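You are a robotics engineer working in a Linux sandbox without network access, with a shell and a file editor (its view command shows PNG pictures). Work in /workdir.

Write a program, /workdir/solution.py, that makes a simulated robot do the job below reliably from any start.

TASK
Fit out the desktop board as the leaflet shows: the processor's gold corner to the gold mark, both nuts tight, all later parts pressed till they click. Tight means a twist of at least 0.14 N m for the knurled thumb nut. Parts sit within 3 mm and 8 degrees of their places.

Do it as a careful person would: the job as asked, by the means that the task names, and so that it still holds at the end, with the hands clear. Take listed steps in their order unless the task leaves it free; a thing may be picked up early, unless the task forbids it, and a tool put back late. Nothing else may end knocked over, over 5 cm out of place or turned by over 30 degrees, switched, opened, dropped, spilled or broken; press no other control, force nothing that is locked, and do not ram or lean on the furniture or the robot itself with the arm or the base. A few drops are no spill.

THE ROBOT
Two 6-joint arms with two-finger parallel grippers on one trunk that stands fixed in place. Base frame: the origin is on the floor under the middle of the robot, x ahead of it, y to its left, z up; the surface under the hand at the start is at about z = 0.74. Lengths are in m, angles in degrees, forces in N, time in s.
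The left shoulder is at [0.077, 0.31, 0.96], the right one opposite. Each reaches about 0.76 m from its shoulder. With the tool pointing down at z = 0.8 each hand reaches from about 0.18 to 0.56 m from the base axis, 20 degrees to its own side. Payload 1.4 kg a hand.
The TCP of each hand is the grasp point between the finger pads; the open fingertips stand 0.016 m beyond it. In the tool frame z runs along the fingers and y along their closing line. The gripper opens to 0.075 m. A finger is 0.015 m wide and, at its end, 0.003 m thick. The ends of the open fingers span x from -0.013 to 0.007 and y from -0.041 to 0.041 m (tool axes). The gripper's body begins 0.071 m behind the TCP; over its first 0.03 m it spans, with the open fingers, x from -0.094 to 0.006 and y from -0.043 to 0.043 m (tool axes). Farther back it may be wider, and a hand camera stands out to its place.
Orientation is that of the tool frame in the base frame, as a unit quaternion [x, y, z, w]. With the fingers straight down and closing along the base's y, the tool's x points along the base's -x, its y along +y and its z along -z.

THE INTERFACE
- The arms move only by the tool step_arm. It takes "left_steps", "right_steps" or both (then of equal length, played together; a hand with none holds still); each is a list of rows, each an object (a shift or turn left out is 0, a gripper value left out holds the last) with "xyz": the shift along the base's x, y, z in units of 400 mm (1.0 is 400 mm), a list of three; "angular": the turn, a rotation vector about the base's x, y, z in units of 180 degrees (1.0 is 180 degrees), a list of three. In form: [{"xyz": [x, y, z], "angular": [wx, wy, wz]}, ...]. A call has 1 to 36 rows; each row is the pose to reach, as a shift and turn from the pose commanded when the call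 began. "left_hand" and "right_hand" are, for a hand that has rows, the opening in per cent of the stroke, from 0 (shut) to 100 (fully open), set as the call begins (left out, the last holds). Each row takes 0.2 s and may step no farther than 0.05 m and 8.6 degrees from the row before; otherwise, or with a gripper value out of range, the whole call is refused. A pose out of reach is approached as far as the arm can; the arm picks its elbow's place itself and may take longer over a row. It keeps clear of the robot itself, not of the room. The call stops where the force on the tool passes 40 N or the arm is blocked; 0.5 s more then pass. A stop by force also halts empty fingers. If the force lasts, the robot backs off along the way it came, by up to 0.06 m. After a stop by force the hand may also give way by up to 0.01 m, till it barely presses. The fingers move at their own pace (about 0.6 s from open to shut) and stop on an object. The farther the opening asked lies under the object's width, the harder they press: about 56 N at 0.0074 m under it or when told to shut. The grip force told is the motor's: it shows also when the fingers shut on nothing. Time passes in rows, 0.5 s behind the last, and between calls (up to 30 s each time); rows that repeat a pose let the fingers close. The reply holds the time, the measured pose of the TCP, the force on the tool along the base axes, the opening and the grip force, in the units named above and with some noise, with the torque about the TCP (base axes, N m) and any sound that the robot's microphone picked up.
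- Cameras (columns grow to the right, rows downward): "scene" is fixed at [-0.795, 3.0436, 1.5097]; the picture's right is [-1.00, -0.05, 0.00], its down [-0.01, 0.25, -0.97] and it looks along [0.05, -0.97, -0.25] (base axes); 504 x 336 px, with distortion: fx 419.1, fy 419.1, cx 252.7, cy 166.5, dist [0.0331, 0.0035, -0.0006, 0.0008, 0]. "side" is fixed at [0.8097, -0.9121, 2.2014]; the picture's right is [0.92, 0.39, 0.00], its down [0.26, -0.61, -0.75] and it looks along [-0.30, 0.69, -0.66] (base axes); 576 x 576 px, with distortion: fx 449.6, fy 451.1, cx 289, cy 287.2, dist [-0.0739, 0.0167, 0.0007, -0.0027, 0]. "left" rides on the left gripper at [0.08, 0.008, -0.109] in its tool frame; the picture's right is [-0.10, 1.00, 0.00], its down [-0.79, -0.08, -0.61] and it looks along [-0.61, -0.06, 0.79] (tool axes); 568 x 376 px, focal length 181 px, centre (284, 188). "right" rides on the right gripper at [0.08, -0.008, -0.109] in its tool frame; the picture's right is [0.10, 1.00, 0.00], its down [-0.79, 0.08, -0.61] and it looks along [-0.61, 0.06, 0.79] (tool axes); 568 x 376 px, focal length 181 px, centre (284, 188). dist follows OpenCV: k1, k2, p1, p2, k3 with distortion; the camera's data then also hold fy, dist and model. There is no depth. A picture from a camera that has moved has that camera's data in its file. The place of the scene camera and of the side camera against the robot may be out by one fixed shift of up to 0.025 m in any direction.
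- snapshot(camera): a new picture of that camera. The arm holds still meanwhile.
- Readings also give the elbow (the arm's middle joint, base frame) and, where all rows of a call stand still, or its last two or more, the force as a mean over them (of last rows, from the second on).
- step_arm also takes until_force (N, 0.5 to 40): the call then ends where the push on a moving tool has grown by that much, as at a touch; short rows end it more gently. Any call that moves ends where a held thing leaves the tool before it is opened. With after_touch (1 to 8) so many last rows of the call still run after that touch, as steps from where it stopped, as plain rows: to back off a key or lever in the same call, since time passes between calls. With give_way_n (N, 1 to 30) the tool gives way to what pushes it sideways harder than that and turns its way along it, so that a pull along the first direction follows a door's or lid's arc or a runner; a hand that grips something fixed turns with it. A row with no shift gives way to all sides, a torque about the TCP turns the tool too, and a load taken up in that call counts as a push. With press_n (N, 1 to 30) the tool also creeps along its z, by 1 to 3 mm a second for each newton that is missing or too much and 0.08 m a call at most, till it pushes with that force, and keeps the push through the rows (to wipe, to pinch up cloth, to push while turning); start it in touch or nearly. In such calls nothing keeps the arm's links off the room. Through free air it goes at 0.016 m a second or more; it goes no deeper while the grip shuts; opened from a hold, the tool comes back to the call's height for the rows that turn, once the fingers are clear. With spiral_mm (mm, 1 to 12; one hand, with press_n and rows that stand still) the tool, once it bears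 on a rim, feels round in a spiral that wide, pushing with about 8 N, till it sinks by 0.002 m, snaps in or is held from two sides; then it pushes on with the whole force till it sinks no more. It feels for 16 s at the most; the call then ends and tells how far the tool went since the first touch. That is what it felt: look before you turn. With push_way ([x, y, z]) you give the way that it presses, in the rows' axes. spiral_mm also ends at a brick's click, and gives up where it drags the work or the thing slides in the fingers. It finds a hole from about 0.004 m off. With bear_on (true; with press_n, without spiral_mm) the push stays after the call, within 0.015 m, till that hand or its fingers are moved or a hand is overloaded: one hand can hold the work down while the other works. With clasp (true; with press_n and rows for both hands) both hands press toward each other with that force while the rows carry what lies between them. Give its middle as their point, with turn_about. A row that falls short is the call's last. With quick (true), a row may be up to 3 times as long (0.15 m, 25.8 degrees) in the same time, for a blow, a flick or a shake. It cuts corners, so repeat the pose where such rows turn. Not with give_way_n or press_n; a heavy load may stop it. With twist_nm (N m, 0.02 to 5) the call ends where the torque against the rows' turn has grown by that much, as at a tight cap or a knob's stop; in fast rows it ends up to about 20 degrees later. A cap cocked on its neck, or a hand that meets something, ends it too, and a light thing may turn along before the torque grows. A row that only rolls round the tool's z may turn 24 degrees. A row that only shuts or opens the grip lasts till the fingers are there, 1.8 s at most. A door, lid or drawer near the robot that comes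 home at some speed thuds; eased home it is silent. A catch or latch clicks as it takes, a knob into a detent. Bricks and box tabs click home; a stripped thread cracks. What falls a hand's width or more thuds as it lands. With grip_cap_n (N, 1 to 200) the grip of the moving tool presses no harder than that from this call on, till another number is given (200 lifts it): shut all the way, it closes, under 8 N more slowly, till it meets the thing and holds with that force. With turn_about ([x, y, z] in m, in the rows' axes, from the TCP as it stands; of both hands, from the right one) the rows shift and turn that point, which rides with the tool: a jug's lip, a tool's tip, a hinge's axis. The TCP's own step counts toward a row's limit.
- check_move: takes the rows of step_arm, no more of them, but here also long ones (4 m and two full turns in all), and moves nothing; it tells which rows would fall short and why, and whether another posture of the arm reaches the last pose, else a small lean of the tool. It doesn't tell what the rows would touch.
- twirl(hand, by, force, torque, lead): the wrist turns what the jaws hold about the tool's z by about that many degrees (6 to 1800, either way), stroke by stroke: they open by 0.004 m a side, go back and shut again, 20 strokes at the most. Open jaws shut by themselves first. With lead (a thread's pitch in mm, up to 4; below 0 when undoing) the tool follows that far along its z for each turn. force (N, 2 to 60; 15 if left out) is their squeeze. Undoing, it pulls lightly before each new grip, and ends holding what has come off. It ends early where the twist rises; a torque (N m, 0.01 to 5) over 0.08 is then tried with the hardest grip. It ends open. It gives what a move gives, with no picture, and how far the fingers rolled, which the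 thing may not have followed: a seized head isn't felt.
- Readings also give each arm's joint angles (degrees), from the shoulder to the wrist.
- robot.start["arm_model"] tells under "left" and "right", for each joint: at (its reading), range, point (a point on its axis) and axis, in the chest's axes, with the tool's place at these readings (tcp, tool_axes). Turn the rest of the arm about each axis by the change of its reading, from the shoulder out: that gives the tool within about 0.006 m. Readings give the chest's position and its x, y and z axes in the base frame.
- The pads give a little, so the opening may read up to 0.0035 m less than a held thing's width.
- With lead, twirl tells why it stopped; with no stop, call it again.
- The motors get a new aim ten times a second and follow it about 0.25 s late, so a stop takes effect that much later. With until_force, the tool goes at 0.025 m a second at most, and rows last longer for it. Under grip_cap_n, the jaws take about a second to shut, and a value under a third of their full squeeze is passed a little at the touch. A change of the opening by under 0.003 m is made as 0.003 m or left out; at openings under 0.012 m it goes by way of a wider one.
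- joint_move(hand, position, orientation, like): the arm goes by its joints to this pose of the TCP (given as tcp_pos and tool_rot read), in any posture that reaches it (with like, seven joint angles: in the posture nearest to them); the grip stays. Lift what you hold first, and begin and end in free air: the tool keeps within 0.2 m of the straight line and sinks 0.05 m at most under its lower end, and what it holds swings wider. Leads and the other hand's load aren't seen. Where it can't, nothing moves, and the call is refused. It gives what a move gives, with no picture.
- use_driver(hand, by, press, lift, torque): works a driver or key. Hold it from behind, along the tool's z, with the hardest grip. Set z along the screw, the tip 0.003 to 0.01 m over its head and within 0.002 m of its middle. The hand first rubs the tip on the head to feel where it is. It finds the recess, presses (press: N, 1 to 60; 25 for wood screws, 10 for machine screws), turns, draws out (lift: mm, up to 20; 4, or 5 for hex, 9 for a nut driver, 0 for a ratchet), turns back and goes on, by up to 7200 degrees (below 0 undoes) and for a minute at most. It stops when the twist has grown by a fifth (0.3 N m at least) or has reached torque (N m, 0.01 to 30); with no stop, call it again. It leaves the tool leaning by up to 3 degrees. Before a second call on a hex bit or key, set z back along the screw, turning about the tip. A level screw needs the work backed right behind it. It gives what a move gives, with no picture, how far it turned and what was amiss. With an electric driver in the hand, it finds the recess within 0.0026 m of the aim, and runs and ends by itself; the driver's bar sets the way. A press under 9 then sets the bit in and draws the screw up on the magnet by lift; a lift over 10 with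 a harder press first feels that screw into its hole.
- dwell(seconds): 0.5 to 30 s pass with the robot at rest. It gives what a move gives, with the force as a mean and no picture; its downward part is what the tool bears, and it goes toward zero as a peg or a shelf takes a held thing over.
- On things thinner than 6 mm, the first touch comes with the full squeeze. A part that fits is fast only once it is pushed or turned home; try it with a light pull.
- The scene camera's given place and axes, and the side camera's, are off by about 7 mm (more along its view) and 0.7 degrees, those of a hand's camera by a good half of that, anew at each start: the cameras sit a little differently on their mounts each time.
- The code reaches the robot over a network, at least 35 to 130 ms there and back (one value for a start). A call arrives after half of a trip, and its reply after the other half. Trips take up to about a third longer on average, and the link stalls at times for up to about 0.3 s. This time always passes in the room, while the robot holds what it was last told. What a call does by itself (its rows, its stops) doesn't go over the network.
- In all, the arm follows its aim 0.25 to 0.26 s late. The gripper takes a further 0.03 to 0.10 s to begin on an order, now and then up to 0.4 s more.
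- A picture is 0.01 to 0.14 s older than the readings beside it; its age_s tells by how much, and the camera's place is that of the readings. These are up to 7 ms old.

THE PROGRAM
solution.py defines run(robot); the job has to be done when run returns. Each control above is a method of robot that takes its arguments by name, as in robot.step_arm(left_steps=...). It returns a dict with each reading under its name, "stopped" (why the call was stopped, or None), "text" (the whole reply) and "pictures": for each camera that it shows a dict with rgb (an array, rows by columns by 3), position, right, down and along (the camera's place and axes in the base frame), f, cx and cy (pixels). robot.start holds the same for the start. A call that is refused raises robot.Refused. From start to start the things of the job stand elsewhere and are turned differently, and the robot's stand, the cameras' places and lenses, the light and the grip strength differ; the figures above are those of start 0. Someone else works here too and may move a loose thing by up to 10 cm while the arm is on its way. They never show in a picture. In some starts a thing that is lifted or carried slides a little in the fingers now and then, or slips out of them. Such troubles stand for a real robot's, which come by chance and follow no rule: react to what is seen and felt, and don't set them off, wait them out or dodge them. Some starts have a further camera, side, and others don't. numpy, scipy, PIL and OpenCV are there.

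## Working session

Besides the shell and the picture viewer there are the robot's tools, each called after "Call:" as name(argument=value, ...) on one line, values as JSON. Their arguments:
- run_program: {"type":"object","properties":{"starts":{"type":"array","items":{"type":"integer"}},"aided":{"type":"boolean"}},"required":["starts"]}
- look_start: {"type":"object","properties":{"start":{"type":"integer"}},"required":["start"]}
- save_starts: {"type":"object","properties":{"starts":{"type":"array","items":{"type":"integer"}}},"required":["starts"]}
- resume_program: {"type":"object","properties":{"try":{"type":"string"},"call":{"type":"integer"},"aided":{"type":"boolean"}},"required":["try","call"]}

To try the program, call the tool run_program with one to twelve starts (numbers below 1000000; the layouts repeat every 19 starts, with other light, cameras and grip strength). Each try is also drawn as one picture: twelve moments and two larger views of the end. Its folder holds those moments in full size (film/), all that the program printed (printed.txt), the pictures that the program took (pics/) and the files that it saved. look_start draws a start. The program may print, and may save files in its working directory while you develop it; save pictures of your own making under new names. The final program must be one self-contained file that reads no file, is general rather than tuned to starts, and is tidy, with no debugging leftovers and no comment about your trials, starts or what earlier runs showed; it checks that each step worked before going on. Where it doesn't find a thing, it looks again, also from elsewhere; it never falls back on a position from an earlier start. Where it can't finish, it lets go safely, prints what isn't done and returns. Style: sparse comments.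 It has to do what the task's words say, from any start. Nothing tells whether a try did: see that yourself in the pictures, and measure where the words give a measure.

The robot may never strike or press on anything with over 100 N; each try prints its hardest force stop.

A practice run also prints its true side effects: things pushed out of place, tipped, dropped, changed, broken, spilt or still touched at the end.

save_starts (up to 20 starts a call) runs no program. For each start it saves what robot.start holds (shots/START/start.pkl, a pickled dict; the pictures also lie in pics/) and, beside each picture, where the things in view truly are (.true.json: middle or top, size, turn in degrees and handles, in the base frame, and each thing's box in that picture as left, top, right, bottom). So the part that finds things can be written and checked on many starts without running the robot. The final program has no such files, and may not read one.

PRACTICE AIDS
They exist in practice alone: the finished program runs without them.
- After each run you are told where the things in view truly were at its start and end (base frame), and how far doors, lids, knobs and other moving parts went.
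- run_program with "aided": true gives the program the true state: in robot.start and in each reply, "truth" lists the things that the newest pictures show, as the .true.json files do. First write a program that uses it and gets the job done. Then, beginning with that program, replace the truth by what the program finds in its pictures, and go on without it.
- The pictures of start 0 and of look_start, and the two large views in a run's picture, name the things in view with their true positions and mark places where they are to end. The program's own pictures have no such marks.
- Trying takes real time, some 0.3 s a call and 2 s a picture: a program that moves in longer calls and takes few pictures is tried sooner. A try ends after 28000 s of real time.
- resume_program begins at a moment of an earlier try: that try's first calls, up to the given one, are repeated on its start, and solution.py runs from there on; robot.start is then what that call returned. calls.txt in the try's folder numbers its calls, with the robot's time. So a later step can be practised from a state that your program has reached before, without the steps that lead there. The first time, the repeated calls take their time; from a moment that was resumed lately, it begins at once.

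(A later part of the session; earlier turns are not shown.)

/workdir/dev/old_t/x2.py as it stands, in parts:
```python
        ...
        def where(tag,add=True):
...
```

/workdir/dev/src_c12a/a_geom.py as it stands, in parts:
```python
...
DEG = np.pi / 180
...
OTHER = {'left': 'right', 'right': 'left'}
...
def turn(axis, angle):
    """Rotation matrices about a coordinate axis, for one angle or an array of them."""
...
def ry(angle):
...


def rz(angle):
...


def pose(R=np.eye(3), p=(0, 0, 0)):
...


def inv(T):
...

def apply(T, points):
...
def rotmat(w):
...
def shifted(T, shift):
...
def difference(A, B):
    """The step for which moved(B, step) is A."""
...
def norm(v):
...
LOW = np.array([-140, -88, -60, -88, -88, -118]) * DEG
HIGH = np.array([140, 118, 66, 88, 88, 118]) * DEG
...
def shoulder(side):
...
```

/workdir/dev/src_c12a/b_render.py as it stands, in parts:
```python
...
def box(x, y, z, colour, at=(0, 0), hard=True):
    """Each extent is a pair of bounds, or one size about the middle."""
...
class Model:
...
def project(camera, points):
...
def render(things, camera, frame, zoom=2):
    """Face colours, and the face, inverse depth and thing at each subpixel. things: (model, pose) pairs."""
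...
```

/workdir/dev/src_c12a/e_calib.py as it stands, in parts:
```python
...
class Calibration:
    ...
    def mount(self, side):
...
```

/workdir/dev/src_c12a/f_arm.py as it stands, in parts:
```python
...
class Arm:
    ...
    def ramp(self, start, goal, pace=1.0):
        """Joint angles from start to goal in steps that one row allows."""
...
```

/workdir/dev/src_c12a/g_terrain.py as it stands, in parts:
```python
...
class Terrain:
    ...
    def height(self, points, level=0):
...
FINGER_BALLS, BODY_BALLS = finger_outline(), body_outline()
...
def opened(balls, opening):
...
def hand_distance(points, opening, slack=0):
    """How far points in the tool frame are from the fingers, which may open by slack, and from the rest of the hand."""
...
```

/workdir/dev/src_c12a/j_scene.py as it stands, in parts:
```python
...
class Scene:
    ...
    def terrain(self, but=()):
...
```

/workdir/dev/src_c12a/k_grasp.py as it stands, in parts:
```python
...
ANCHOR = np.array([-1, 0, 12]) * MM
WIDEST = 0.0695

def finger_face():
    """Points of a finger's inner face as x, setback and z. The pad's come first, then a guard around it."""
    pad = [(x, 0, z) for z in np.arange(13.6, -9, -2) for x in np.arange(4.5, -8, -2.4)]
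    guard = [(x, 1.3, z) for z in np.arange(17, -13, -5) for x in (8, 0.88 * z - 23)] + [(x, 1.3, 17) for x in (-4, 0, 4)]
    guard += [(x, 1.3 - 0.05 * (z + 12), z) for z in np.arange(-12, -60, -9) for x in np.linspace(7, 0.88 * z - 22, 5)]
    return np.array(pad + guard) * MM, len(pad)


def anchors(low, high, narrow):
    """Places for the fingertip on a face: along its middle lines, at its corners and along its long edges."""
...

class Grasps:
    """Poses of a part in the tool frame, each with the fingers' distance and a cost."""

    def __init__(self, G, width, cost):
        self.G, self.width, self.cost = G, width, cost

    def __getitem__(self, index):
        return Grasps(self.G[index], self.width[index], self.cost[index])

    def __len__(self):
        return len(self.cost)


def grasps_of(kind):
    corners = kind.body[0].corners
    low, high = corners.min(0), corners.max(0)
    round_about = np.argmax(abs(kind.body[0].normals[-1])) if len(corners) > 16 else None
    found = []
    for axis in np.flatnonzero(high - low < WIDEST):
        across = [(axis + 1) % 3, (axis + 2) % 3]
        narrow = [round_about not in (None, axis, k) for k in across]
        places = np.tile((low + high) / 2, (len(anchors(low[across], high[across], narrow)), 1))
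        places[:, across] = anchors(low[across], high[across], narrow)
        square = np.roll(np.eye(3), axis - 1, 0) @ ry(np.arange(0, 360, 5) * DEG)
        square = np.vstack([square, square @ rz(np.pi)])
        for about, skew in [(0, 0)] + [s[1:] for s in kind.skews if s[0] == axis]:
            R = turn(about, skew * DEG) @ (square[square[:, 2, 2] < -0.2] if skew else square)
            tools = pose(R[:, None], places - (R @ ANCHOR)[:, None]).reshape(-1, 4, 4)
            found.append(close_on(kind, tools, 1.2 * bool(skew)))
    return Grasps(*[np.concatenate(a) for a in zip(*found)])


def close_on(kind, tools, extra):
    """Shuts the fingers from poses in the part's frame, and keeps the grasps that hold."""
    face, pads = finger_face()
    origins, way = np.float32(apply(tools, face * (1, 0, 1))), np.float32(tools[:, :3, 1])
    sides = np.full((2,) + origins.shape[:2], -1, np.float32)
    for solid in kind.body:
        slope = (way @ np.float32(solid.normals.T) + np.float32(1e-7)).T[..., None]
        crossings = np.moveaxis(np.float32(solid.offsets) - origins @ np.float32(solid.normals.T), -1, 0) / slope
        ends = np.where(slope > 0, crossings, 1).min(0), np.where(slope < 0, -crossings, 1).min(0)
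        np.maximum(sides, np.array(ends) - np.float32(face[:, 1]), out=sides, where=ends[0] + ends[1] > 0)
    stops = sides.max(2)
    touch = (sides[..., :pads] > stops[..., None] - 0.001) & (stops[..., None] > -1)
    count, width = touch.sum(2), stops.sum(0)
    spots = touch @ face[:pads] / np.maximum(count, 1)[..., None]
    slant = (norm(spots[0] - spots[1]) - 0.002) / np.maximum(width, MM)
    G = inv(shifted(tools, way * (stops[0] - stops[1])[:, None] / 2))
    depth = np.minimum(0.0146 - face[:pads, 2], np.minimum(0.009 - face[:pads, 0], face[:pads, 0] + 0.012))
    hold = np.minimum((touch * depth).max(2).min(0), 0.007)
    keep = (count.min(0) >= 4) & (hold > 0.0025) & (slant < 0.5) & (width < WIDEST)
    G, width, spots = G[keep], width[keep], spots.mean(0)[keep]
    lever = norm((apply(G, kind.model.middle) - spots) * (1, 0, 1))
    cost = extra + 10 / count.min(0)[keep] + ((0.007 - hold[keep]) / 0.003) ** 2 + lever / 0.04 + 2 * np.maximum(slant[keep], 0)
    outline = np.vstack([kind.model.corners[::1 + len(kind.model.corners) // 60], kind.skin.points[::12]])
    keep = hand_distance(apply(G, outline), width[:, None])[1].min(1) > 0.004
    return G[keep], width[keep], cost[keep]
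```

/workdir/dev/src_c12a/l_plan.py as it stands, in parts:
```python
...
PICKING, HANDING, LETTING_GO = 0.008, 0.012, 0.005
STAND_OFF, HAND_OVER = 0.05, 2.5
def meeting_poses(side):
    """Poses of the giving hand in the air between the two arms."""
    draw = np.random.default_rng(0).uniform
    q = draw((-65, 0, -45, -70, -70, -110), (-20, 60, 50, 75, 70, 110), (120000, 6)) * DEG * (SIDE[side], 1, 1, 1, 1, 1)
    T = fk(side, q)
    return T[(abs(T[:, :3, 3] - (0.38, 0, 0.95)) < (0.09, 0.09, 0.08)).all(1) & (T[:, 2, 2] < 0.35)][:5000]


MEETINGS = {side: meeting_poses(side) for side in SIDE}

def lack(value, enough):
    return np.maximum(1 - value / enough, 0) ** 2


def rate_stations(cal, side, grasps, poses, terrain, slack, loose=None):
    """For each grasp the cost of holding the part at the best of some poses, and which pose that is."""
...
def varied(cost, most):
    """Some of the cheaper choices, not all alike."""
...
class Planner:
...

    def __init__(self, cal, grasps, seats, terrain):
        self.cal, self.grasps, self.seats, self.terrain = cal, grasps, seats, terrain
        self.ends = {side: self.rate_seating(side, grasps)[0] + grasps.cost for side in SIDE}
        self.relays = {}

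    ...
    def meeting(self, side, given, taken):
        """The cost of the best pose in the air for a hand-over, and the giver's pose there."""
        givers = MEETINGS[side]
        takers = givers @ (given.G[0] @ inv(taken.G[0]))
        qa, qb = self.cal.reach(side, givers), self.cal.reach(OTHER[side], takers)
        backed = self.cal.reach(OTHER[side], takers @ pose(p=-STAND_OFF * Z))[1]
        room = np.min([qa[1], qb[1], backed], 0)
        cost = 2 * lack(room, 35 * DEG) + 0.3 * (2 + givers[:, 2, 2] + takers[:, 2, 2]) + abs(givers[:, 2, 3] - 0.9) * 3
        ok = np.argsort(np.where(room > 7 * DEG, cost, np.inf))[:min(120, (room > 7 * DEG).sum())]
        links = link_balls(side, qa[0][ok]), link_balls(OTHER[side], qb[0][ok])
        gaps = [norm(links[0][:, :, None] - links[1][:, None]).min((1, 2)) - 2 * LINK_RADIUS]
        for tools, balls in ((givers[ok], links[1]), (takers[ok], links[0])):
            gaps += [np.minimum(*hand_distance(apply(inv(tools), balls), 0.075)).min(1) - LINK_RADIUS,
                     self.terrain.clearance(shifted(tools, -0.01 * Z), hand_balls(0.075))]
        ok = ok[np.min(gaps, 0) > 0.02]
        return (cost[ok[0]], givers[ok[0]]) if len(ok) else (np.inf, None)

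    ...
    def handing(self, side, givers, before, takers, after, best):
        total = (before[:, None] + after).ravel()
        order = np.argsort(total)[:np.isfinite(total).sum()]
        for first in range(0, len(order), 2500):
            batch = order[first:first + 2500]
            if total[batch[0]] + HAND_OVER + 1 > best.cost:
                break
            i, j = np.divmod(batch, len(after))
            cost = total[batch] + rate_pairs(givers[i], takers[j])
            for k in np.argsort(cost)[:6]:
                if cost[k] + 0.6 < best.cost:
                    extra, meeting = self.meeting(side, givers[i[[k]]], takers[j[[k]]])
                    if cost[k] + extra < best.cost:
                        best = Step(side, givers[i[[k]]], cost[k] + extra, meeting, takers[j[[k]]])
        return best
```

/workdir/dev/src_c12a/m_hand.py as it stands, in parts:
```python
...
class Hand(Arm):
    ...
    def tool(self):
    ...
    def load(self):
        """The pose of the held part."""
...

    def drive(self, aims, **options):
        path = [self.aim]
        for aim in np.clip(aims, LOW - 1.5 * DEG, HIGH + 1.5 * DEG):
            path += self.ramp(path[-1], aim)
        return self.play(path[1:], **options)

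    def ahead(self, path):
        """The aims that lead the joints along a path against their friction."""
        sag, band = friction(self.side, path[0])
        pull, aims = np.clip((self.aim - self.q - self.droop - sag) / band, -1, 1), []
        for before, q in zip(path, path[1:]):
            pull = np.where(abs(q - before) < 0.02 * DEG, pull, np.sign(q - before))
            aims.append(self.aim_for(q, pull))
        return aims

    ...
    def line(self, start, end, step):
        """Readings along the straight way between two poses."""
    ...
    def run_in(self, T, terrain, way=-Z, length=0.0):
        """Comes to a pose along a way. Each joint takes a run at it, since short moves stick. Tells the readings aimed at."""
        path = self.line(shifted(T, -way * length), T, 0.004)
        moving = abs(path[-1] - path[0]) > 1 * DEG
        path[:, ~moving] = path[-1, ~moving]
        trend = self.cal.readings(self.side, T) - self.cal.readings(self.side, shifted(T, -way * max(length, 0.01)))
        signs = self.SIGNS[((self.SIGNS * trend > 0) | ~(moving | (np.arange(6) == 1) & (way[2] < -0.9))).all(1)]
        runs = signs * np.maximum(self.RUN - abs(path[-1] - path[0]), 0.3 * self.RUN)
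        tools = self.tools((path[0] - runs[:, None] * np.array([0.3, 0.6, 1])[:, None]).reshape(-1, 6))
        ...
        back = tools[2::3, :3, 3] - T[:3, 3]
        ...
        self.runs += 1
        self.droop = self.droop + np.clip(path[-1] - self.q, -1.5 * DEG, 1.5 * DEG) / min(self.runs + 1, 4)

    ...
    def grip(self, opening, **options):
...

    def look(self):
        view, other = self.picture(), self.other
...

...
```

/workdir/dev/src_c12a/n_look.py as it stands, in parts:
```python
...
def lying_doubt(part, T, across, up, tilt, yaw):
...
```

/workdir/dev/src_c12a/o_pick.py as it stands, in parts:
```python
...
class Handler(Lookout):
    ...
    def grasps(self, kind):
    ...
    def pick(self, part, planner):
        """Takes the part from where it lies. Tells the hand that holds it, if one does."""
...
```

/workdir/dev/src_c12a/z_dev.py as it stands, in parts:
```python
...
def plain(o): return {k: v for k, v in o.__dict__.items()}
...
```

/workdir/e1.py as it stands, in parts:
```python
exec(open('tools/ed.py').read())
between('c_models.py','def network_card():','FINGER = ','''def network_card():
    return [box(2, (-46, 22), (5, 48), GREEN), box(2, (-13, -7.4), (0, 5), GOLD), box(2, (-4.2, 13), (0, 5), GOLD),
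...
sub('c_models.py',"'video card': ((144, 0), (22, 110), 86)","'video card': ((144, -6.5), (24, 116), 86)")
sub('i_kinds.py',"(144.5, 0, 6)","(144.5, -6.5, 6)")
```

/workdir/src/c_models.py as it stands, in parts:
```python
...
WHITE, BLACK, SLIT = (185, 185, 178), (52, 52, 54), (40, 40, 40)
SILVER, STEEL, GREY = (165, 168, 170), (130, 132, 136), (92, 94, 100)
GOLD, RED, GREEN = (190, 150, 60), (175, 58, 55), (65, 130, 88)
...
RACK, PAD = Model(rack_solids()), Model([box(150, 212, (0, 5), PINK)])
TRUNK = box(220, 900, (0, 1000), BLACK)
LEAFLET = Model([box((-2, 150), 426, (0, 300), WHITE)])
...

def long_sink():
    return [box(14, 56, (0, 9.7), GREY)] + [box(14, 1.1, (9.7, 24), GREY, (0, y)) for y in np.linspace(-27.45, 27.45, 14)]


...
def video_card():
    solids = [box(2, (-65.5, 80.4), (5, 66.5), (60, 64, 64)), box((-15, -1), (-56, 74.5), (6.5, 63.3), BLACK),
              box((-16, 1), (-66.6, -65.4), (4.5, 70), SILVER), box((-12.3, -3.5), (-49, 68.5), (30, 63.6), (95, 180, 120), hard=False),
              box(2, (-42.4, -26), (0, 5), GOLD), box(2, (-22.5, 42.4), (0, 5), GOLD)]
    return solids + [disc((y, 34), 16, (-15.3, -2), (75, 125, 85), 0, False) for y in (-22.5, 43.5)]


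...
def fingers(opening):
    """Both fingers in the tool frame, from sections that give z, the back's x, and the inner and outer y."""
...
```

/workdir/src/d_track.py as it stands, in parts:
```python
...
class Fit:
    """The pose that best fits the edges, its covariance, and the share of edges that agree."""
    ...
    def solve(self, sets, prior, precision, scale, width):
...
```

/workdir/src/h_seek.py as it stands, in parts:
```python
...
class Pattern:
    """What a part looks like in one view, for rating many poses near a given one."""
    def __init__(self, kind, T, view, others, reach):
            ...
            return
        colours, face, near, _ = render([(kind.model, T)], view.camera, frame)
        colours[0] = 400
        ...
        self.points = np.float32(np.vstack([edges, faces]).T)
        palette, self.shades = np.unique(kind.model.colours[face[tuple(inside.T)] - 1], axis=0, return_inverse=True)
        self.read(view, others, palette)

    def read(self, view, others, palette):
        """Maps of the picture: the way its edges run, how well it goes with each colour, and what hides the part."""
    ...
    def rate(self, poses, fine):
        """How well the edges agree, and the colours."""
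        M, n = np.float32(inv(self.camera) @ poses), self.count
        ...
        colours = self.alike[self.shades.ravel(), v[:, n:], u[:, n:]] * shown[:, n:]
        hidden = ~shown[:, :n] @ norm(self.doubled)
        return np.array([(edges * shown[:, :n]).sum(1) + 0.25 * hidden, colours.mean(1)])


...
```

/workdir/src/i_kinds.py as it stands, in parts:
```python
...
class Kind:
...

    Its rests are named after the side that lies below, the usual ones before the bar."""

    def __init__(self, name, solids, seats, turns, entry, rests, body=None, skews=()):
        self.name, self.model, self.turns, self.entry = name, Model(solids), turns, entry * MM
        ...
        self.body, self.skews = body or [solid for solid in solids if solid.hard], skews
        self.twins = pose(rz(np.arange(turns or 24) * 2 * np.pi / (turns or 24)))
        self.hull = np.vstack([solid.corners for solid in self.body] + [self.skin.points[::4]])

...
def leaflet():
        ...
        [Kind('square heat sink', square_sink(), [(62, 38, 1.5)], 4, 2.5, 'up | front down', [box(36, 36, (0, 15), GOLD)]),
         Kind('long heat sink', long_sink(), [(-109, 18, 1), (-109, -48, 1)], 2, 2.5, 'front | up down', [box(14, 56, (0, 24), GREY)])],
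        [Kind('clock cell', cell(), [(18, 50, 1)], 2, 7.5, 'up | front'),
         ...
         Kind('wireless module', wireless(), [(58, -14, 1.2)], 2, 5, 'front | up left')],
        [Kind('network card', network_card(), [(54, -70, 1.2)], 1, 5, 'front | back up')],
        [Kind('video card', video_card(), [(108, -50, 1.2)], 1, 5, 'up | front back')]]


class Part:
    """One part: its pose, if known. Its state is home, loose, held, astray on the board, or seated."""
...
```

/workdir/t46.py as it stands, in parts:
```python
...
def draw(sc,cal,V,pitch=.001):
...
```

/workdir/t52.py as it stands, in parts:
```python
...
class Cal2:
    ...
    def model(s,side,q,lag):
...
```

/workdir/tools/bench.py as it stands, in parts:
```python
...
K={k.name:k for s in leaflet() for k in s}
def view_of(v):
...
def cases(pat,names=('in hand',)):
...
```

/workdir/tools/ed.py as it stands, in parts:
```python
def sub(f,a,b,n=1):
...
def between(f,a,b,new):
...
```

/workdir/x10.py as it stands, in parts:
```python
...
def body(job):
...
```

```bash
cd /workdir
cat src/j_scene.py; sed -n '/^class Fit/,$p' src/d_track.py; grep -n "def \|^class \|^[A-Z_]* = " src/g_terrain.py
```

```text
# ---------------------------------------------------------------- what lies where

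class Scene:
    def __init__(self, board, kinds, views):
        self.board, self.views = board, list(views)
        self.parts = [Part(kind, k) for kind in kinds for k in range(len(kind.seats))]
        self.yaws = np.arctan2(board[1, 0], board[0, 0]) + np.arange(-16, 16.1, 1) * DEG
        self.pads, self.walls = [], []
        self.find_ground()

    def things(self, but=()):
        return [(p.model, p.T) for p in self.parts if p.T is not None and p.state != 'held' and p not in but]

    def around(self, but=()):
        return [(BOARD, self.board)] + self.pads + self.things(but)

    def terrain(self, but=()):
        return Terrain(self.around(but) + self.walls)

    def loose(self, but):
        """The room beside the parts that a touch would shift or topple."""
        return Terrain(self.things([p for p in self.parts if p is but or p.state == 'seated']), 0)

    def covered(self, view):
        return view.blocked | outline_mask(view.camera, bodies_of([(BOARD, self.board)] + view.hand + self.walls), 1)

    def backdrop(self, view):
        """The pixels that show the hand, the board or what is beyond the table."""
        if view.backdrop is None:
            sight = rays(view.camera, np.stack(np.indices((HEIGHT, WIDTH), np.float32)[::-1], -1))
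            ground = view.camera[:3, 3] + sight * ((TABLE_Z - view.camera[2, 3]) / np.minimum(sight[..., 2:], -1e-6))
            ground = (ground - self.board[:3, 3]) @ self.board[:3, :2]
            within = lambda low, high: ((ground > low) & (ground < high)).all(-1)
            pads = outline_mask(view.camera, bodies_of(self.pads))
            rim = np.ones((5, 5))
            zones = (within(self.mat[0] - 0.008, self.mat[1] + 0.008) & (cv2.erode(pads, rim) == 0), cv2.dilate(pads, rim) > 0,
                     ~within(self.mat[0] + 0.008, self.mat[1] - 0.008) & (cv2.erode(pads, rim) == 0))
            view.strange = strangeness(view, zones)
            view.backdrop = self.covered(view) | ~within(*self.table)
        return view.backdrop

    def hider(self, but=()):
        bodies, masks = bodies_of(self.things(but)), {}

        def hidden(view):
            if view not in masks:
                masks[view] = self.backdrop(view) | outline_mask(view.camera, bodies, 1)
            return masks[view]
        return hidden

    def grounds(self, views):
        """A chart of some views, with how much the mat, a pad and the bare table show at each place of it."""
        chart = Chart(views, TABLE_Z + 0.003, self.covered)
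        seen = [tones(v.crop((0, 0, WIDTH, HEIGHT))) for v in views]
        mat, pink = [chart.blend([np.float32(likeness(s, colour * 0.9, 0.35, 0.2) > -4) for s in seen]) for colour in GROUNDS[:2]]
        return chart, mat, pink, [np.clip(-s[..., 2] / 0.07 - 1, -1, 1) for s in seen]

    def find_pad(self, k, views, grounds):
        """Finds the rack on the left or the pad on the right, and with it the parts that come on it."""
        (chart, mat, pink, wood), model = grounds, (RACK, PAD)[k]
        local = (chart.points - self.board[:3, 3]) @ self.board[:3, :2]
        inside = ((local > self.mat[0] - 0.012) & (local < self.mat[1] + 0.012)).all(-1) & ((local[..., 1] < 0) == k)
        votes = np.where(inside, pink, 0) - mat - np.maximum(chart.blend(wood), 0)
        T = best_place(chart, votes, self.yaws, [(*np.c_[model.low, model.high][:2], 1)])
        covariance = spread(np.array([4, 4, 0.5]), np.array([0.05, 0.05, 1.5]))
        T = Fit(model, T, covariance, clearest(views, T[:3, 3], 0.1, self.covered, 3), lambda v: v.hand, (2, 1, 1)).T
        self.pads[k:k + 1] = [(model, T)]
        self.floor = Terrain([(BOARD, self.board)] + self.pads)
        for part in self.parts:
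            if part.state == 'home' and part.home[0] == k:
                part.T = T @ pose(p=np.array(part.home[1]) * MM)

    def find_ground(self):
        """Finds the mat, the two pads on it and the leaflet behind."""
        chart, mat, _, wood = grounds = self.grounds(self.views)
        local = (chart.points - self.board[:3, 3]) @ self.board[:3, :2]
        on_mat = morph(mat > 0.6, cv2.MORPH_OPEN, 0.008) & (abs(local) < (0.3, 0.5)).all(-1)
        low, high = self.mat = np.percentile(local[on_mat], (0.3, 99.7), axis=0)
        for k in (0, 1):
            self.find_pad(k, self.views, grounds)
        bodies = bodies_of(self.things())
        votes = chart.blend(wood, [outline_mask(v.camera, bodies, 3) for v in self.views])
        votes *= (local[..., 0] > high[0] + 0.004) & (abs(local[..., 1]) < 0.36)
        edge = [((-0.025, 0.05), (-0.24, 0.24), 1), ((0, 0.05), (-0.21, 0.21), -1)]
        self.walls.append((LEAFLET, best_place(chart, votes, self.yaws, edge)))
        self.table = low - (0.03, 0.03), high + (0.16, 0.012)
        self.on_table = ((local > self.table[0]) & (local < self.table[1])).all(-1)

    def level(self, places):
        return self.floor.height(places)

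    def settle(self, kind, T):
        """Lets a part sink and tip till it rests on what lies under it."""
        for _ in range(2):
            points, middle = apply(T, kind.hull), apply(T, kind.model.middle)
            slopes = np.c_[np.ones(len(points)), (points - middle)[:, 1::-1] * (1, -1)]
            step = linprog((1, 0, 0), -slopes, points[:, 2] - self.level(points), bounds=[(None, None)] + [(-0.2, 0.2)] * 2).x
            T = pose(rotmat([*step[1:], 0]), middle + step[0] * Z) @ shifted(T, -middle)
        return T

    def search(self, kind, views, place, reach, hidden, most=1):
        """The likeliest poses of a part within reach of a place, each with its score and the share of it that agrees."""
        views = clearest(views, place, kind.radius, hidden, 3)
        match = Match(kind.skin, views, place, 1.5 * kind.radius + reach, hidden)
        step = max(0.004, kind.radius / 5)
        offsets = np.arange(-int(reach / step), int(reach / step) + 1) * step
        at = place + np.array(list(itertools.product(offsets, offsets, [0])))
        at[:, 2] = np.minimum(self.level(at), TABLE_Z + 0.005)
        starts, odds, found = [], [], []
        for rest in kind.rests:
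            turns = kind.turns if rest in ('up', 'down') else 1
            yaws = np.arange(0, 2 * np.pi / turns - 0.01, np.pi / 8) if turns else np.zeros(1)
            poses = kind.lying(rest, yaws[:, None], at)
            score = match.rate(poses.reshape(-1, 4, 4))[0].reshape(len(yaws), -1)
            best = np.argsort(-score.max(1))[:4 + 2 * most]
            starts.append(poses[best, score.argmax(1)[best]])
            odds += [1 if rest in kind.usual else 0.8] * len(best)
        poses, scores = match.climb(np.vstack(starts), step / 2, np.pi / 16)
        for k in np.argsort(-scores * odds):
            if len(found) < most and all(kind.apart(poses[k], f[0])[1] > 25 * DEG for f in found):
                (score,), (area,) = match.rate(poses[[k]])
                (wider,), (wide_area,) = match.rate(poses[[k]], 1.35)
                score = (score - max(0, wider - score + 0.2 * (wide_area - area))) * odds[k]
                found.append((poses[k], score, score / (area + 0.05 * kind.radius ** 2)))
        return found

    def measure(self, part, T, covariance, views, rounds=(2, 1, 1)):
        around = self.around([part])
        return Fit(part.model, T, covariance, views, lambda view: view.hand + around, rounds)

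    def blobs(self, views, hidden):
        """The places on the table that show something unknown, each with its size, and how well each place is seen."""
        chart = Chart(views, TABLE_Z + 0.01, hidden)
        strange = chart.blend([v.strange for v in views]) * self.on_table
        return peaks(blur(strange, 1) > 0.45, chart, 0.0022, 0.009), chart

    def unexplained(self, views):
        """The places on the mat that show something unknown, or that no view shows well."""
        found, chart = self.blobs(views, self.hider())
        local = (chart.points - self.board[:3, 3]) @ self.board[:3, :2]
        free = self.terrain().height(chart.points) < TABLE_Z + 0.012
        unseen = (chart.seen < 0.08) & free & ((local > self.mat[0]) & (local < self.mat[1])).all(-1) & (abs(local) > 0.13).any(-1)
        gaps = peaks(unseen, chart, 0.007, 0.06)
        return [place for place, size in found if size > 0.004][:5] + [place for place, _ in gaps][:4]

    def review(self, views, but):
        """Checks the loose parts that these views show well, and looks for those that have been moved."""
        moved_parts = []
        for part in self.parts:
            if views and part is not but and part.state == 'loose' and part.T is not None:
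                hidden, view = self.hider([part]), views[0]
                if sharpness(view, part.middle) > 0.4 and in_sight(view, apply(part.T, part.kind.hull), hidden(view)).all():
                    if self.search(part.kind, views, part.middle, 0.006, hidden)[0][2] < 0.1:
                        moved_parts.append(part)
        for part in moved_parts:
            note('gone', part.kind.name, part.middle)
            part.lose(part.middle)
        if views and any(part.T is None for part in self.parts):
            self.find([part for part in self.parts if part.T is None], views, 0.3)

    def find(self, parts, views, least=0.15):
        """Looks for parts all over the table. What explains the most is taken first."""
        for part in parts:
            part.T, part.trust = None, 0
        hidden, found = self.hider(), []
        for place, size in self.blobs(views, hidden)[0]:
            for kind in {p.kind: 0 for p in parts}:
                sizes = np.sort(kind.model.high - kind.model.low)
                if size > 0.12 * sizes[1]:
                    found.append((kind, *self.search(kind, views, place, 0.005 + 0.25 * kind.radius, hidden)[0], None))
        while found:
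            best = max(found, key=lambda f: f[2] * max(f[3], 0))
            found = [f for f in found if f is not best]
            kind, T, score, share, judged = best
            waiting = [p for p in parts if p.kind is kind and p.T is None]
            if share < least or not waiting:
                continue
            if judged is hidden:
                waiting[0].T, waiting[0].trust = T, share
                hidden = self.hider()
            else:
                place = apply(T, kind.model.middle)
                if all(norm(place - p.middle) > 0.4 * (kind.radius + p.kind.radius) or p.state == 'held'
                       for p in self.parts if p.T is not None):
                    found.append((kind, *self.search(kind, views, place, 0.004, hidden)[0], hidden))
class Fit:
    """The pose that best fits the edges, its covariance, and the share of edges that agree."""

    def __init__(self, model, prior, covariance, views, others=(), rounds=(1, 1), start=None, most=500):
        self.T, self.covariance = (prior if start is None else start), covariance
        self.information, self.share, self.count = np.zeros((6, 6)), 0.0, 0
        precision = np.linalg.inv(covariance)
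        for k, scale in enumerate(rounds):
            reach = scale * (6 if k == 0 or scale > 1 else 3)
            sets = [Edges(v, model, self.T, list(others(v) if callable(others) else others), reach, scale,
                          scale == 1 and (k > 0 or len(rounds) == 1), most) for v in views]
            sets = [e for e in sets if e.count]
            if not sets:
                return
            self.solve(sets, prior, precision, scale, reach / 2)

    def solve(self, sets, prior, precision, scale, width):
        offsets, quality = np.vstack([e.offsets for e in sets]), np.vstack([e.quality for e in sets])
        for sigma in np.r_[np.geomspace(width, 0.45 * scale, 6), [0.45 * scale] * 2]:
            now, J = [np.concatenate(a) for a in zip(*[e.linearise(self.T) for e in sets])]
            error = offsets - now[:, None]
            likely = quality * np.exp(-0.5 * (error / sigma) ** 2)
            likely /= likely.sum(1, keepdims=True) + 0.15
            weight = likely.sum(1)
            noise = (2.2 * sigma) ** 2
            self.information = (J.T * weight) @ J / noise
            self.covariance = np.linalg.inv(self.information + precision)
            pull = J.T @ (likely * error).sum(1) / noise + precision @ difference(prior, self.T)
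            self.T = moved(self.T, self.covariance @ pull)
        self.share, self.count = weight.mean() * 1.15, weight.sum()

5:class Terrain:
11:    def __init__(self, things, level=TABLE_Z):
24:    def height(self, points, level=0):
28:    def distance(self, points):
34:    def clearance(self, poses, balls):
38:    def headroom(self, poses, balls):
44:def finger_outline():
55:def body_outline():
64:LINK_RADIUS = 0.05
66:SLIDER_BALLS = MM * np.array([(x, y, z, 0) for x in (-78, -50, -22, 6) for y in (-26, 26) for z in (-62, -76)])
69:def opened(balls, opening):
73:def hand_balls(opening):
77:def hand_distance(points, opening, slack=0):
89:def link_balls(side, q):
```

```bash
cd /workdir; cp -r src dev/src_c13a; cat > e2.py <<'E'
exec(open('tools/ed.py').read())
# ---- seek
sub('h_seek.py',"render([(kind.model, T)], view.camera, frame)","render([(kind.plain, T)], view.camera, frame)")
sub('h_seek.py',"np.unique(kind.model.colours[face","np.unique(kind.plain.colours[face")
sub('h_seek.py','"""How well the edges agree, and the colours."""','"""How well the edges and colours agree, and the share of the edges that is in sight."""')
between('h_seek.py',"        hidden = ~shown[:, :n]",None,'''        return np.array([(edges * shown[:, :n]).sum(1) + colours.mean(1) / 2, shown[:, :n] @ norm(self.doubled)])


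def seek(kind, prior, narrow, wide, views, others):
    """The best fit of a part's pose. It most likely lies within the narrow covariance, else within the wide one.

    The fit's look tells how well it agrees with what is in sight, and seen how much of the part that is."""
    root, chance = np.linalg.cholesky(wide), np.random.default_rng(0)
    place = lambda steps: pose(rotmat(steps @ root[3:].T) @ prior[:3, :3], prior[:3, 3] + steps @ root[:3].T)
    corners = kind.model.boxes.reshape(-1, 3)[::1 + len(kind.model.boxes) // 3]
    pixels = lambda poses: np.hstack([project(v.camera, apply(poses, corners)) for v in views])
    motion = (pixels(place(np.eye(6))) - pixels(prior[None])).reshape(6, -1)
    metric = 2 * motion @ motion.T / motion.shape[1]
    patterns = [Pattern(kind, prior, v, others(v), min(6 + 2 * np.sqrt(np.trace(metric)), 40)) for v in views]
    rated = lambda poses, fine: np.array([np.zeros((2, len(poses)))] + [p.rate(poses, fine) for p in patterns if p.count])

    def rate(steps, fine):
        agreement, seen = rated(place(steps), fine).sum(0) / len(views)
        return agreement - 0.25 * seen - 0.006 * (steps ** 2).sum(1)

    def distinct(steps, scores, apart, count):
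        kept = []
        while len(kept) < count and np.isfinite(scores.max()):
            kept.append(scores.argmax())
            gaps = steps - steps[kept[-1]]
            scores = np.where(((gaps @ metric) * gaps).sum(1) < apart ** 2, -np.inf, scores)
        return steps[kept]

    steps = chance.normal(size=(1200, 6)) * np.linspace(0, 1.5, 1200)[:, None]
    steps = distinct(steps, rate(steps, 0), 2, 30)
    for size, fine, count in ((1.3, 0, 30), (1, 0, 16), (0.7, 1, 16), (0.5, 1, 10), (0.35, 1, 10)):
        shakes = chance.normal(size=(len(steps), 20, 6)) @ np.linalg.cholesky(np.linalg.inv(metric / size ** 2 + 6 * np.eye(6))).T
        tries = steps[:, None] + shakes * np.minimum(np.arange(20) / 10, 1)[:, None]
        scores = rate(tries.reshape(-1, 6), fine).reshape(len(steps), -1)
        steps = distinct(tries[np.arange(len(steps)), scores.argmax(1)], scores.max(1), 1.2, count)
    scores = rate(steps, 1)
    fits = [Fit(kind.model, prior, wide, views, others, (1, 1), T) for T in place(steps[scores > scores.max() - 0.08][:2])]
    fits.append(Fit(kind.model, prior, narrow, views, others, (1, 1)))
    for fit in fits:
        agreement, seen = rated(fit.T[None], 1)[..., 0].T
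        fit.look, fit.seen, fit.surprise = agreement.sum() / (seen.sum() + 0.08), seen.max(), fit is not fits[-1]
        fit.worth = rate(np.linalg.solve(root, difference(fit.T, prior))[None], 1)[0] + fit.share / 3 - 0.05 * fit.surprise
        fit.sure = fit.look > 0.5 and fit.share > 0.5 and fit.seen > 0.2
    return max(fits, key=lambda f: f.worth)
''')
sub('c_models.py',"def long_sink():\n","def long_sink_outline():\n    return [box(14, 56, (0, 9.7), GREY), box(14, 56, (9.7, 24), np.multiply(GREY, 0.7))]\n\n\ndef long_sink():\n")
sub('c_models.py',"TRUNK = box(220, 900, (0, 1000), BLACK)","TRUNK = [box(220, 900, (0, 1000), BLACK), box(326, 440, (0, 1050), BLACK)]")
sub('c_models.py',"box((-15, -1), (-56, 74.5), (6.5, 63.3), BLACK)","box((-15.5, -1), (-56, 74.5), (6.5, 63.3), BLACK)")
sub('c_models.py',"(-15.3, -2), (75, 125, 85)","(-15.7, -2), (75, 125, 85)")
# ---- kinds
sub('i_kinds.py',"rests, body=None, skews=()):","rests, body=None, skews=(), plain=None, tab=None):")
sub('i_kinds.py',"        self.twins = pose","        self.plain, self.tab = Model(plain) if plain else self.model, tab and solids[tab]\n        self.twins = pose")
sub('i_kinds.py',"[box(14, 56, (0, 24), GREY)])]","[box(14, 56, (0, 24), GREY)],\n              plain=long_sink_outline())]")
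sub('i_kinds.py',"1, 5, 'front | back up')]","1, 5, 'front | back up', tab=3)]")
sub('i_kinds.py',"1, 5, 'up | front back')]]","1, 5, 'up | front back', tab=2)]]")
sub('i_kinds.py',"    Its rests are named after the side that lies below, the usual ones before the bar.\"\"\"","    Its rests are named after the side that lies below, the usual ones before the bar. body: its shape for grasps.\n    skews: slanted grasps that hold it. plain: its look without fine ribs. tab: which of its solids can be pinched alone.\"\"\"")
E
python3 e2.py; grep -n TRUNK src/*.py; sed -n 5,43p src/g_terrain.py; sed -n 62,93p src/g_terrain.py
```

```text
src/c_models.py:71:TRUNK = [box(220, 900, (0, 1000), BLACK), box(326, 440, (0, 1050), BLACK)]
src/g_terrain.py:13:        bodies = [apply(T, s.corners) for model, T in things for s in model.solids if s.hard] + [TRUNK.corners]
class Terrain:
    """The height of everything on the table and of the robot's trunk, and how far points are from it."""

    CORNER, PITCH, SHAPE = np.array([0.08, -0.8]), 0.0015, (620, 1040)
    RADII = np.array([0, 1.5, 3, 4.5, 7.5, 12, 18, 24, 33, 45]) * MM

    def __init__(self, things, level=TABLE_Z):
        height = np.full(self.SHAPE, level, np.float32)
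        bodies = [apply(T, s.corners) for model, T in things for s in model.solids if s.hard] + [TRUNK.corners]
        for corners in sorted(bodies, key=lambda c: c[:, 2].max()):
            if corners[:, 2].max() > level:
                outline = cv2.convexHull(np.round((corners[:, 1::-1] - self.CORNER[::-1]) / self.PITCH * 16).astype(np.int32))
                cv2.fillConvexPoly(height, outline, float(corners[:, 2].max()), shift=4)
        levels = [height]
        for step in np.round(np.diff(self.RADII) / self.PITCH).astype(int):
            levels.append(cv2.dilate(levels[-1], cv2.getStructuringElement(cv2.MORPH_ELLIPSE, (2 * step + 1,) * 2)))
        self.levels = np.stack(levels, -1)
        self.reach = np.r_[0, (self.RADII[1:] + self.RADII[:-1]) / 2].astype(np.float32)

    def height(self, points, level=0):
        cells = np.clip(np.round((points[..., :2] - self.CORNER) / self.PITCH).astype(int), 0, np.subtract(self.SHAPE, 1))
        return self.levels[cells[..., 0], cells[..., 1], level]

    def distance(self, points):
        """Negative within things."""
        above = points[..., 2:].astype(np.float32) - self.height(points, slice(None))
        beside = np.hypot(self.reach, np.maximum(above, 0)).min(-1)
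        return np.where(above[..., 0] < 0, above[..., 0], np.minimum(beside, self.RADII[-1]))

    def clearance(self, poses, balls):
        """The least distance of balls, given as x, y, z and radius, at each of the poses."""
        return (self.distance(apply(poses, balls[..., :3])) - balls[..., 3]).min(-1)

    def headroom(self, poses, balls):
        """As clearance, but allowing for things that lie on the table unknown."""
        points = apply(poses, balls[..., :3])
        return (np.minimum(self.distance(points), points[..., 2] - TABLE_Z - 0.025) - balls[..., 3]).min(-1)




LINK_RADIUS = 0.05
FINGER_BALLS, BODY_BALLS = finger_outline(), body_outline()
SLIDER_BALLS = MM * np.array([(x, y, z, 0) for x in (-78, -50, -22, 6) for y in (-26, 26) for z in (-62, -76)])


def opened(balls, opening):
    return balls + np.sign(balls) * (0, 0.5, 0, 0) * np.asarray(opening)[..., None, None]


def hand_balls(opening):
    return np.vstack([opened(FINGER_BALLS, opening), opened(SLIDER_BALLS, opening), BODY_BALLS])


def hand_distance(points, opening, slack=0):
    """How far points in the tool frame are from the fingers, which may open by slack, and from the rest of the hand."""
    x, y, z = np.moveaxis(points, -1, 0) / np.float32(MM)
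    y = abs(y)
    gap = y - opening / MM / 2
    outer = np.maximum(5.3 - 0.18 * z, 2.5 - 0.41 * z) + slack / MM / 2
    finger = np.max([x - 5.5, 0.66 * z - 0.75 * x - 14.9, z - 15, -76 - z, -gap, gap - outer], 0)
    body = np.max([x - 14, -94 - x, np.minimum(y - 44, gap - 26 - slack / MM / 2), z + 60, -230 - z], 0)
    camera = np.max([x - 106, -x, y - 20, z + 99, -175 - z], 0)
    return finger * MM, np.minimum(body, camera) * MM


def link_balls(side, q):
    """Balls of LINK_RADIUS along the upper arm and the forearm."""
    origins = chain(side, q)[1]
    return np.stack([origins[..., j, :] * (1 - t) + origins[..., j + 1, :] * t
                     for j in (1, 2) for t in (0.25, 0.5, 0.75, 1)] + [origins[..., 4, :]], -2)
```

```bash
cd /workdir; cat > e3.py <<'E'
exec(open('tools/ed.py').read())
sub('g_terrain.py',"+ [TRUNK.corners]","+ [s.corners for s in TRUNK]")
# ---- grasps
between('k_grasp.py','class Grasps:','def close_on','''class Grasps:
    """Poses of a part in the tool frame, each with the fingers' distance, a cost, and how much farther they may open."""

    def __init__(self, G, width, cost, play):
        self.G, self.width, self.cost, self.play = G, width, cost, play

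    def __getitem__(self, index):
        return Grasps(self.G[index], self.width[index], self.cost[index], self.play[index])

    def __len__(self):
        return len(self.cost)

    def shun(self, G):
        """Makes the grasps dear that are like one that failed."""
        alike = (self.G[:, :3, :3] * G[:3, :3]).sum((1, 2)) > 1 + 2 * np.cos(22 * DEG)
        self.cost = self.cost + 4 * alike * (norm(apply(self.G @ inv(G), ANCHOR) - ANCHOR) < 0.012)

    def leaning(self, angle):
        """Deep grasps on a standing card's top edge, come at aslant. The card swings square as the fingers shut."""
        at = apply(inv(self.G), ANCHOR - 0.005 * Z)
        fits = (abs(self.G[:, 1, 0]) > 0.99) & (self.G[:, 2, 2] < -0.85) & (abs(at[:, 2] - 0.057) < 0.004)
        swing = pose(ry(angle), at - at @ ry(angle).T)
        return Grasps(self.G @ swing, self.width + 0.03 * abs(angle), np.where(fits, self.cost + 1 + abs(angle), np.inf), self.play)


def tools_on(solid, axis, skews=()):
    """Sets of the tool's poses with the fingers on both sides of a solid, each with its extra cost."""
    low, high, across = solid.corners.min(0), solid.corners.max(0), [(axis + 1) % 3, (axis + 2) % 3]
    round_about = np.argmax(abs(solid.normals[-1])) if len(solid.corners) > 16 else None
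    spots = anchors(low[across], high[across], [round_about not in (None, axis, k) for k in across])
    places = np.tile((low + high) / 2, (len(spots), 1))
    places[:, across] = spots
    square = np.roll(np.eye(3), axis - 1, 0) @ ry(np.arange(0, 360, 5) * DEG)
    square = np.vstack([square, square @ rz(np.pi)])
    for about, skew in [(0, 0)] + [s[1:] for s in skews if s[0] == axis]:
        R = turn(about, skew * DEG) @ (square[square[:, 2, 2] < -0.2] if skew else square)
        yield pose(R[:, None], places - (R @ ANCHOR)[:, None]).reshape(-1, 4, 4), 1.2 * bool(skew)


def grasps_of(kind):
    found = [close_on(kind, kind.body, *tools) for axis in np.flatnonzero(np.ptp(kind.body[0].corners, axis=0) < WIDEST)
             for tools in tools_on(kind.body[0], axis, kind.skews)]
    if kind.tab:
        G, width, cost, _ = close_on(kind, [kind.tab], *next(tools_on(kind.tab, 1)))
        plays = np.arange(0.004, 0.0161, 0.001)
        points = np.stack([apply(inv(G), opened(FINGER_BALLS, width + play)[..., :3]) for play in plays])
        gaps = np.min([(points @ s.normals.T - s.offsets).max(-1).min(-1) for s in kind.body if s is not kind.tab], 0)
        play = plays[np.cumprod(gaps > 0.0003, 0).sum(0) - 1] * (gaps[0] > 0.0003)
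        found.append([a[play > 0.0045] for a in (G, width, cost + 0.5 + 2 * lack(play, 0.012), play)])
    return Grasps(*[np.concatenate(a) for a in zip(*found)])


''')
sub('k_grasp.py',"def close_on(kind, tools, extra):","def close_on(kind, solids, tools, extra):")
sub('k_grasp.py',"    for solid in kind.body:\n        slope","    for solid in solids:\n        slope")
sub('k_grasp.py',"    return G[keep], width[keep], cost[keep]","    return G[keep], width[keep], cost[keep], np.minimum(0.075 - width[keep], 0.016)")
sub('k_grasp.py',"def finger_face():","def lack(value, enough):\n    return np.maximum(1 - value / enough, 0) ** 2\n\n\ndef finger_face():")
# ---- planning
sub('l_plan.py',"def lack(value, enough):\n    return np.maximum(1 - value / enough, 0) ** 2\n\n\n",'''def in_view(kind, load, eyes, hands, terrain=None):
    """For each camera's place, the share of a part that it sees past some hands, given as pose and opening."""
    marks, normals = apply(load, kind.skin.points[::7]), kind.skin.normals[::7] @ load[:3, :3].T
    back = eyes[:, None] - marks
    ray = marks[:, None] + back[:, :, None] * np.geomspace(0.02, 0.8, 14)[:, None]
    free = np.all([np.minimum(*hand_distance(apply(inv(tool), ray), opening)).min(2) > 0 for tool, opening in hands], 0)
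    if terrain is not None:
        free &= (ray[..., 2] > terrain.height(ray)).all(2)
    facing = np.maximum((back * normals).sum(2), 0)
    return (facing * free).sum(1) / facing.sum(1)


''')
sub('l_plan.py',"q = draw((-65, 0,","q = draw((-58, 0,")
sub('l_plan.py',"(0.38, 0, 0.95)) < (0.09, 0.09, 0.08))","(0.39, 0, 0.93)) < (0.08, 0.1, 0.08))")
sub('l_plan.py',"    def __init__(self, cal, grasps, seats, terrain):\n        self.cal, self.grasps,","    def __init__(self, cal, kind, grasps, seats, terrain):\n        self.cal, self.kind, self.grasps,")
sub('l_plan.py',"self.terrain = cal, grasps, seats, terrain","self.terrain = cal, kind, grasps, seats, terrain")
sub('l_plan.py',"        givers = MEETINGS[side]\n        takers = givers @ (given.G[0] @ inv(taken.G[0]))\n",'''        givers, across = MEETINGS[side], given.G[0] @ inv(taken.G[0])
        ready = across @ pose(p=-STAND_OFF * Z)
        eye = (ready @ self.cal.mount(OTHER[side]))[None, :3, 3]
        seen = in_view(self.kind, given.G[0], eye, [(np.eye(4), given.width[0]), (ready, taken.width[0] + HANDING)])[0]
        if seen < 0.25:
            return np.inf, None
        takers = givers @ across
''')
sub('l_plan.py',"room = np.min([qa[1], qb[1], backed], 0)","room = np.min([qa[1], qb[1], backed, 72 * DEG - abs(qb[0][:, 0])], 0)")
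sub('l_plan.py',"abs(givers[:, 2, 3] - 0.9) * 3\n","abs(givers[:, 2, 3] - 0.87) * 4\n        cost += 5 * lack(seen, 0.8)\n")
sub('l_plan.py',"for k in np.argsort(cost)[:6]:","for k in varied(cost, 10):")
# ---- hand
between('m_hand.py',"    def drive(self, aims, **options):","    def ahead(",'''    def follow(self, aims, **options):
        path = [self.aim]
        for aim in np.clip(aims, LOW - 1.5 * DEG, HIGH + 1.5 * DEG):
            path += self.ramp(path[-1], aim)
        return self.play(path[1:], **options)

    def drive(self, aims, **options):
        """Goes through some aims. The other hand makes way if it is idle and the robot finds it too near."""
        reply, other = self.follow(aims, **options), self.other
        if 'other arm' in reply['text'] and self.part is not None and other.part is None:
            away = (shoulder(other.side) - other.tool[:3, 3]) * (1, 1, 0)
            other.follow(other.ahead(other.line(other.tool, shifted(other.tool, 0.03 * away / norm(away) + 0.02 * Z), 0.012)))
            reply = self.follow(aims[-1:], **options)
        return reply

''')
sub('m_hand.py',"self.droop = self.droop + np.clip(path[-1] - self.q, -1.5 * DEG, 1.5 * DEG) / min(self.runs + 1, 4)",
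 "self.droop = np.clip(self.droop + np.clip(path[-1] - self.q, -1.5 * DEG, 1.5 * DEG) / min(self.runs + 1, 4), -2 * DEG, 2 * DEG)")
sub('m_hand.py',"since short moves stick. Tells the readings aimed at.","since short moves stick.")
sub('m_hand.py',"    def look(self):",'''    def shut(self):
        """Closes the fingers. Tells whether they press on something."""
        for _ in range(3):
            self.grip(0)
            if self.reply[self.side + '_finger_force'] > 15:
                return self.opening > 0.0004
        return False

    def look(self):''')
E
python3 e3.py; ./mk.sh x9.py; cat > t83.py <<'E'
exec(open('/workdir/tools/bench.py').read())
import time
for n in ('video card','network card'):
    t=time.time();g=grasps_of(K[n]);tab=g.width<.0015;print(n,len(g),tab.sum(),np.unique((g.play[tab]*1e3).round(),return_counts=True),g.cost[tab].min(),g.cost.min(),np.isfinite(g.leaning(.3).cost).sum(),time.time()-t)
R={}
for run,c,name,kn,T,vs in cases('034*',('again',))[::2]:
    if 'card' in kn: continue
    k=K[kn];w=view_of(vs[0]);p=Part(k,0)
    for tag,T2 in (('at',T),('off',shifted(T,np.random.default_rng(c).permutation([1,0])@np.array([X,Y])*(k.radius+.03)))):
        d=lying_doubt(p,T2,2,.8,.7,1.5);f=seek(k,T2,d,9*d,[w],lambda v:v.hand);R.setdefault((kn,tag),[]).append((f.look,f.share))
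for (kn,tag),v in sorted(R.items()):
    v=np.array(v);print(kn[:8],tag,len(v),np.percentile(v[:,0],(0,15,50,100)).round(2),np.percentile(v[:,1],(15,50,100)).round(2),end='\n' if tag=='off' else ' | ')
E
python3 t83.py
```

```text
video card 7575 1951 (array([ 6.,  8., 10., 11., 12., 16.]), array([170, 430, 684, 381, 187,  99])) 0.8979112900987808 0.35097168994238404 275 6.600831747055054
network card 7046 799 (array([16.]), array([799])) 0.7591333950185031 0.2819723157927252 16 4.171656131744385
buzzer at 11 [-0.06  0.04  0.72  1.03] [0.48 0.67 1.  ] | buzzer off 11 [-0.01  0.18  0.28  0.93] [0.65 0.83 1.  ]
clock ce at 4 [0.45 0.49 0.57 0.64] [0.61 0.65 0.77] | clock ce off 4 [0.04 0.1  0.16 0.32] [0.43 0.65 0.92]
cooler at 2 [0.9  0.9  0.92 0.93] [0.8  0.83 0.87] | cooler off 2 [0.05 0.06 0.06 0.08] [0.17 0.2  0.24]
drive he at 3 [0.9  0.93 1.01 1.02] [0.94 0.95 0.96] | drive he off 3 [0.11 0.19 0.39 0.4 ] [0.32 0.33 0.85]
fan at 17 [0.32 0.74 0.81 1.04] [0.87 0.89 0.95] | fan off 17 [0.01 0.07 0.28 0.44] [0.34 0.45 0.96]
long hea at 26 [0.13 0.24 0.62 0.84] [0.31 0.76 0.95] | long hea off 26 [-0.16 -0.02  0.16  0.49] [0.23 0.38 0.58]
memory s at 13 [0.91 0.94 0.97 1.04] [0.85 0.87 0.93] | memory s off 13 [-0.07  0.18  0.33  0.58] [0.39 0.6  0.88]
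processo at 3 [0.91 0.91 0.92 0.94] [0.8  0.83 0.86] | processo off 3 [0.38 0.38 0.4  0.41] [0.27 0.35 0.42]
security at 6 [0.55 0.58 0.84 1.1 ] [0.58 0.66 0.97] | security off 6 [0.06 0.07 0.11 0.64] [0.   0.52 0.89]
socket f at 5 [1.04 1.05 1.08 1.1 ] [0.94 0.95 0.98] | socket f off 5 [0.11 0.11 0.27 0.49] [0.31 0.52 0.66]
square h at 10 [0.21 0.36 0.57 0.78] [0.82 0.91 0.94] | square h off 10 [-0.06  0.02  0.14  0.21] [0.27 0.36 0.63]
start bu at 13 [0.   0.36 0.97 1.05] [0.42 0.91 0.97] | start bu off 13 [-0.01 -0.01  0.06  0.24] [0.15 0.31 0.82]
stick dr at 6 [1.02 1.04 1.04 1.08] [0.92 0.96 0.96] | stick dr off 6 [-0.02 -0.02 -0.02  0.13] [0.   0.06 0.28]
thumb nu at 11 [0.1  0.18 0.94 1.07] [0.54 0.88 0.99] | thumb nu off 11 [0.04 0.06 0.27 0.41] [0.34 0.45 0.79]
wireless at 13 [0.25 0.26 0.5  1.13] [0.6  0.74 0.96] | wireless off 13 [-0.17 -0.13  0.05  0.28] [0.18 0.38 0.54]
```

```bash
cd /workdir; cat > t84.py <<'E'
exec(open('/workdir/tools/bench.py').read())
k=K['square heat sink'];cs=[c for c in cases('034*',('again','in hand')) if c[3]==k.name][::3];p=Part(k,0)
for pl in (k.model,Model([box(36,36,(0,15),np.multiply(GOLD,.7))])):
    k.plain=pl;o=[]
    for run,c,name,kn,T,vs in cs:
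        d=lying_doubt(p,T,1.5,1,1,1.5);f=seek(k,T,d,9*d,[view_of(v) for v in vs],lambda v:v.hand);o.append('%.2f/%.2f%s'%(f.look,f.share,'!%.0f'%(norm(f.T[:3,3]-T[:3,3])*1e3)*f.surprise))
    print(' '.join(o))
E
python3 t84.py
```

```text
0.51/0.82!5 0.49/0.61!5 0.50/0.90!3 0.00/0.00 0.00/0.00 0.00/0.00 0.00/0.00 0.00/0.00 0.68/0.92 0.69/0.73!1 0.66/0.87!3 0.66/0.86 0.31/0.54!5 0.33/0.48!6 0.25/0.33 0.40/0.42 0.48/0.65 0.78/0.93 0.63/0.87!2 0.66/0.80!2 0.63/0.75!3 0.54/0.73 0.70/0.88!2 0.64/0.85!2 0.58/0.66
0.39/0.80!5 0.31/0.71!6 0.52/0.93!3 0.00/0.00 0.00/0.00 0.00/0.00 0.00/0.00 0.00/0.00 0.57/0.92 0.59/0.73 0.69/0.86!3 0.32/0.86 0.30/0.53!5 0.37/0.50!6 0.23/0.53!9 0.39/0.42 0.53/0.65 0.61/0.93 0.64/0.85!2 0.70/0.79!2 0.67/0.75!3 0.67/0.82!2 0.65/0.86!2 0.63/0.88!2 0.67/0.64!0
```

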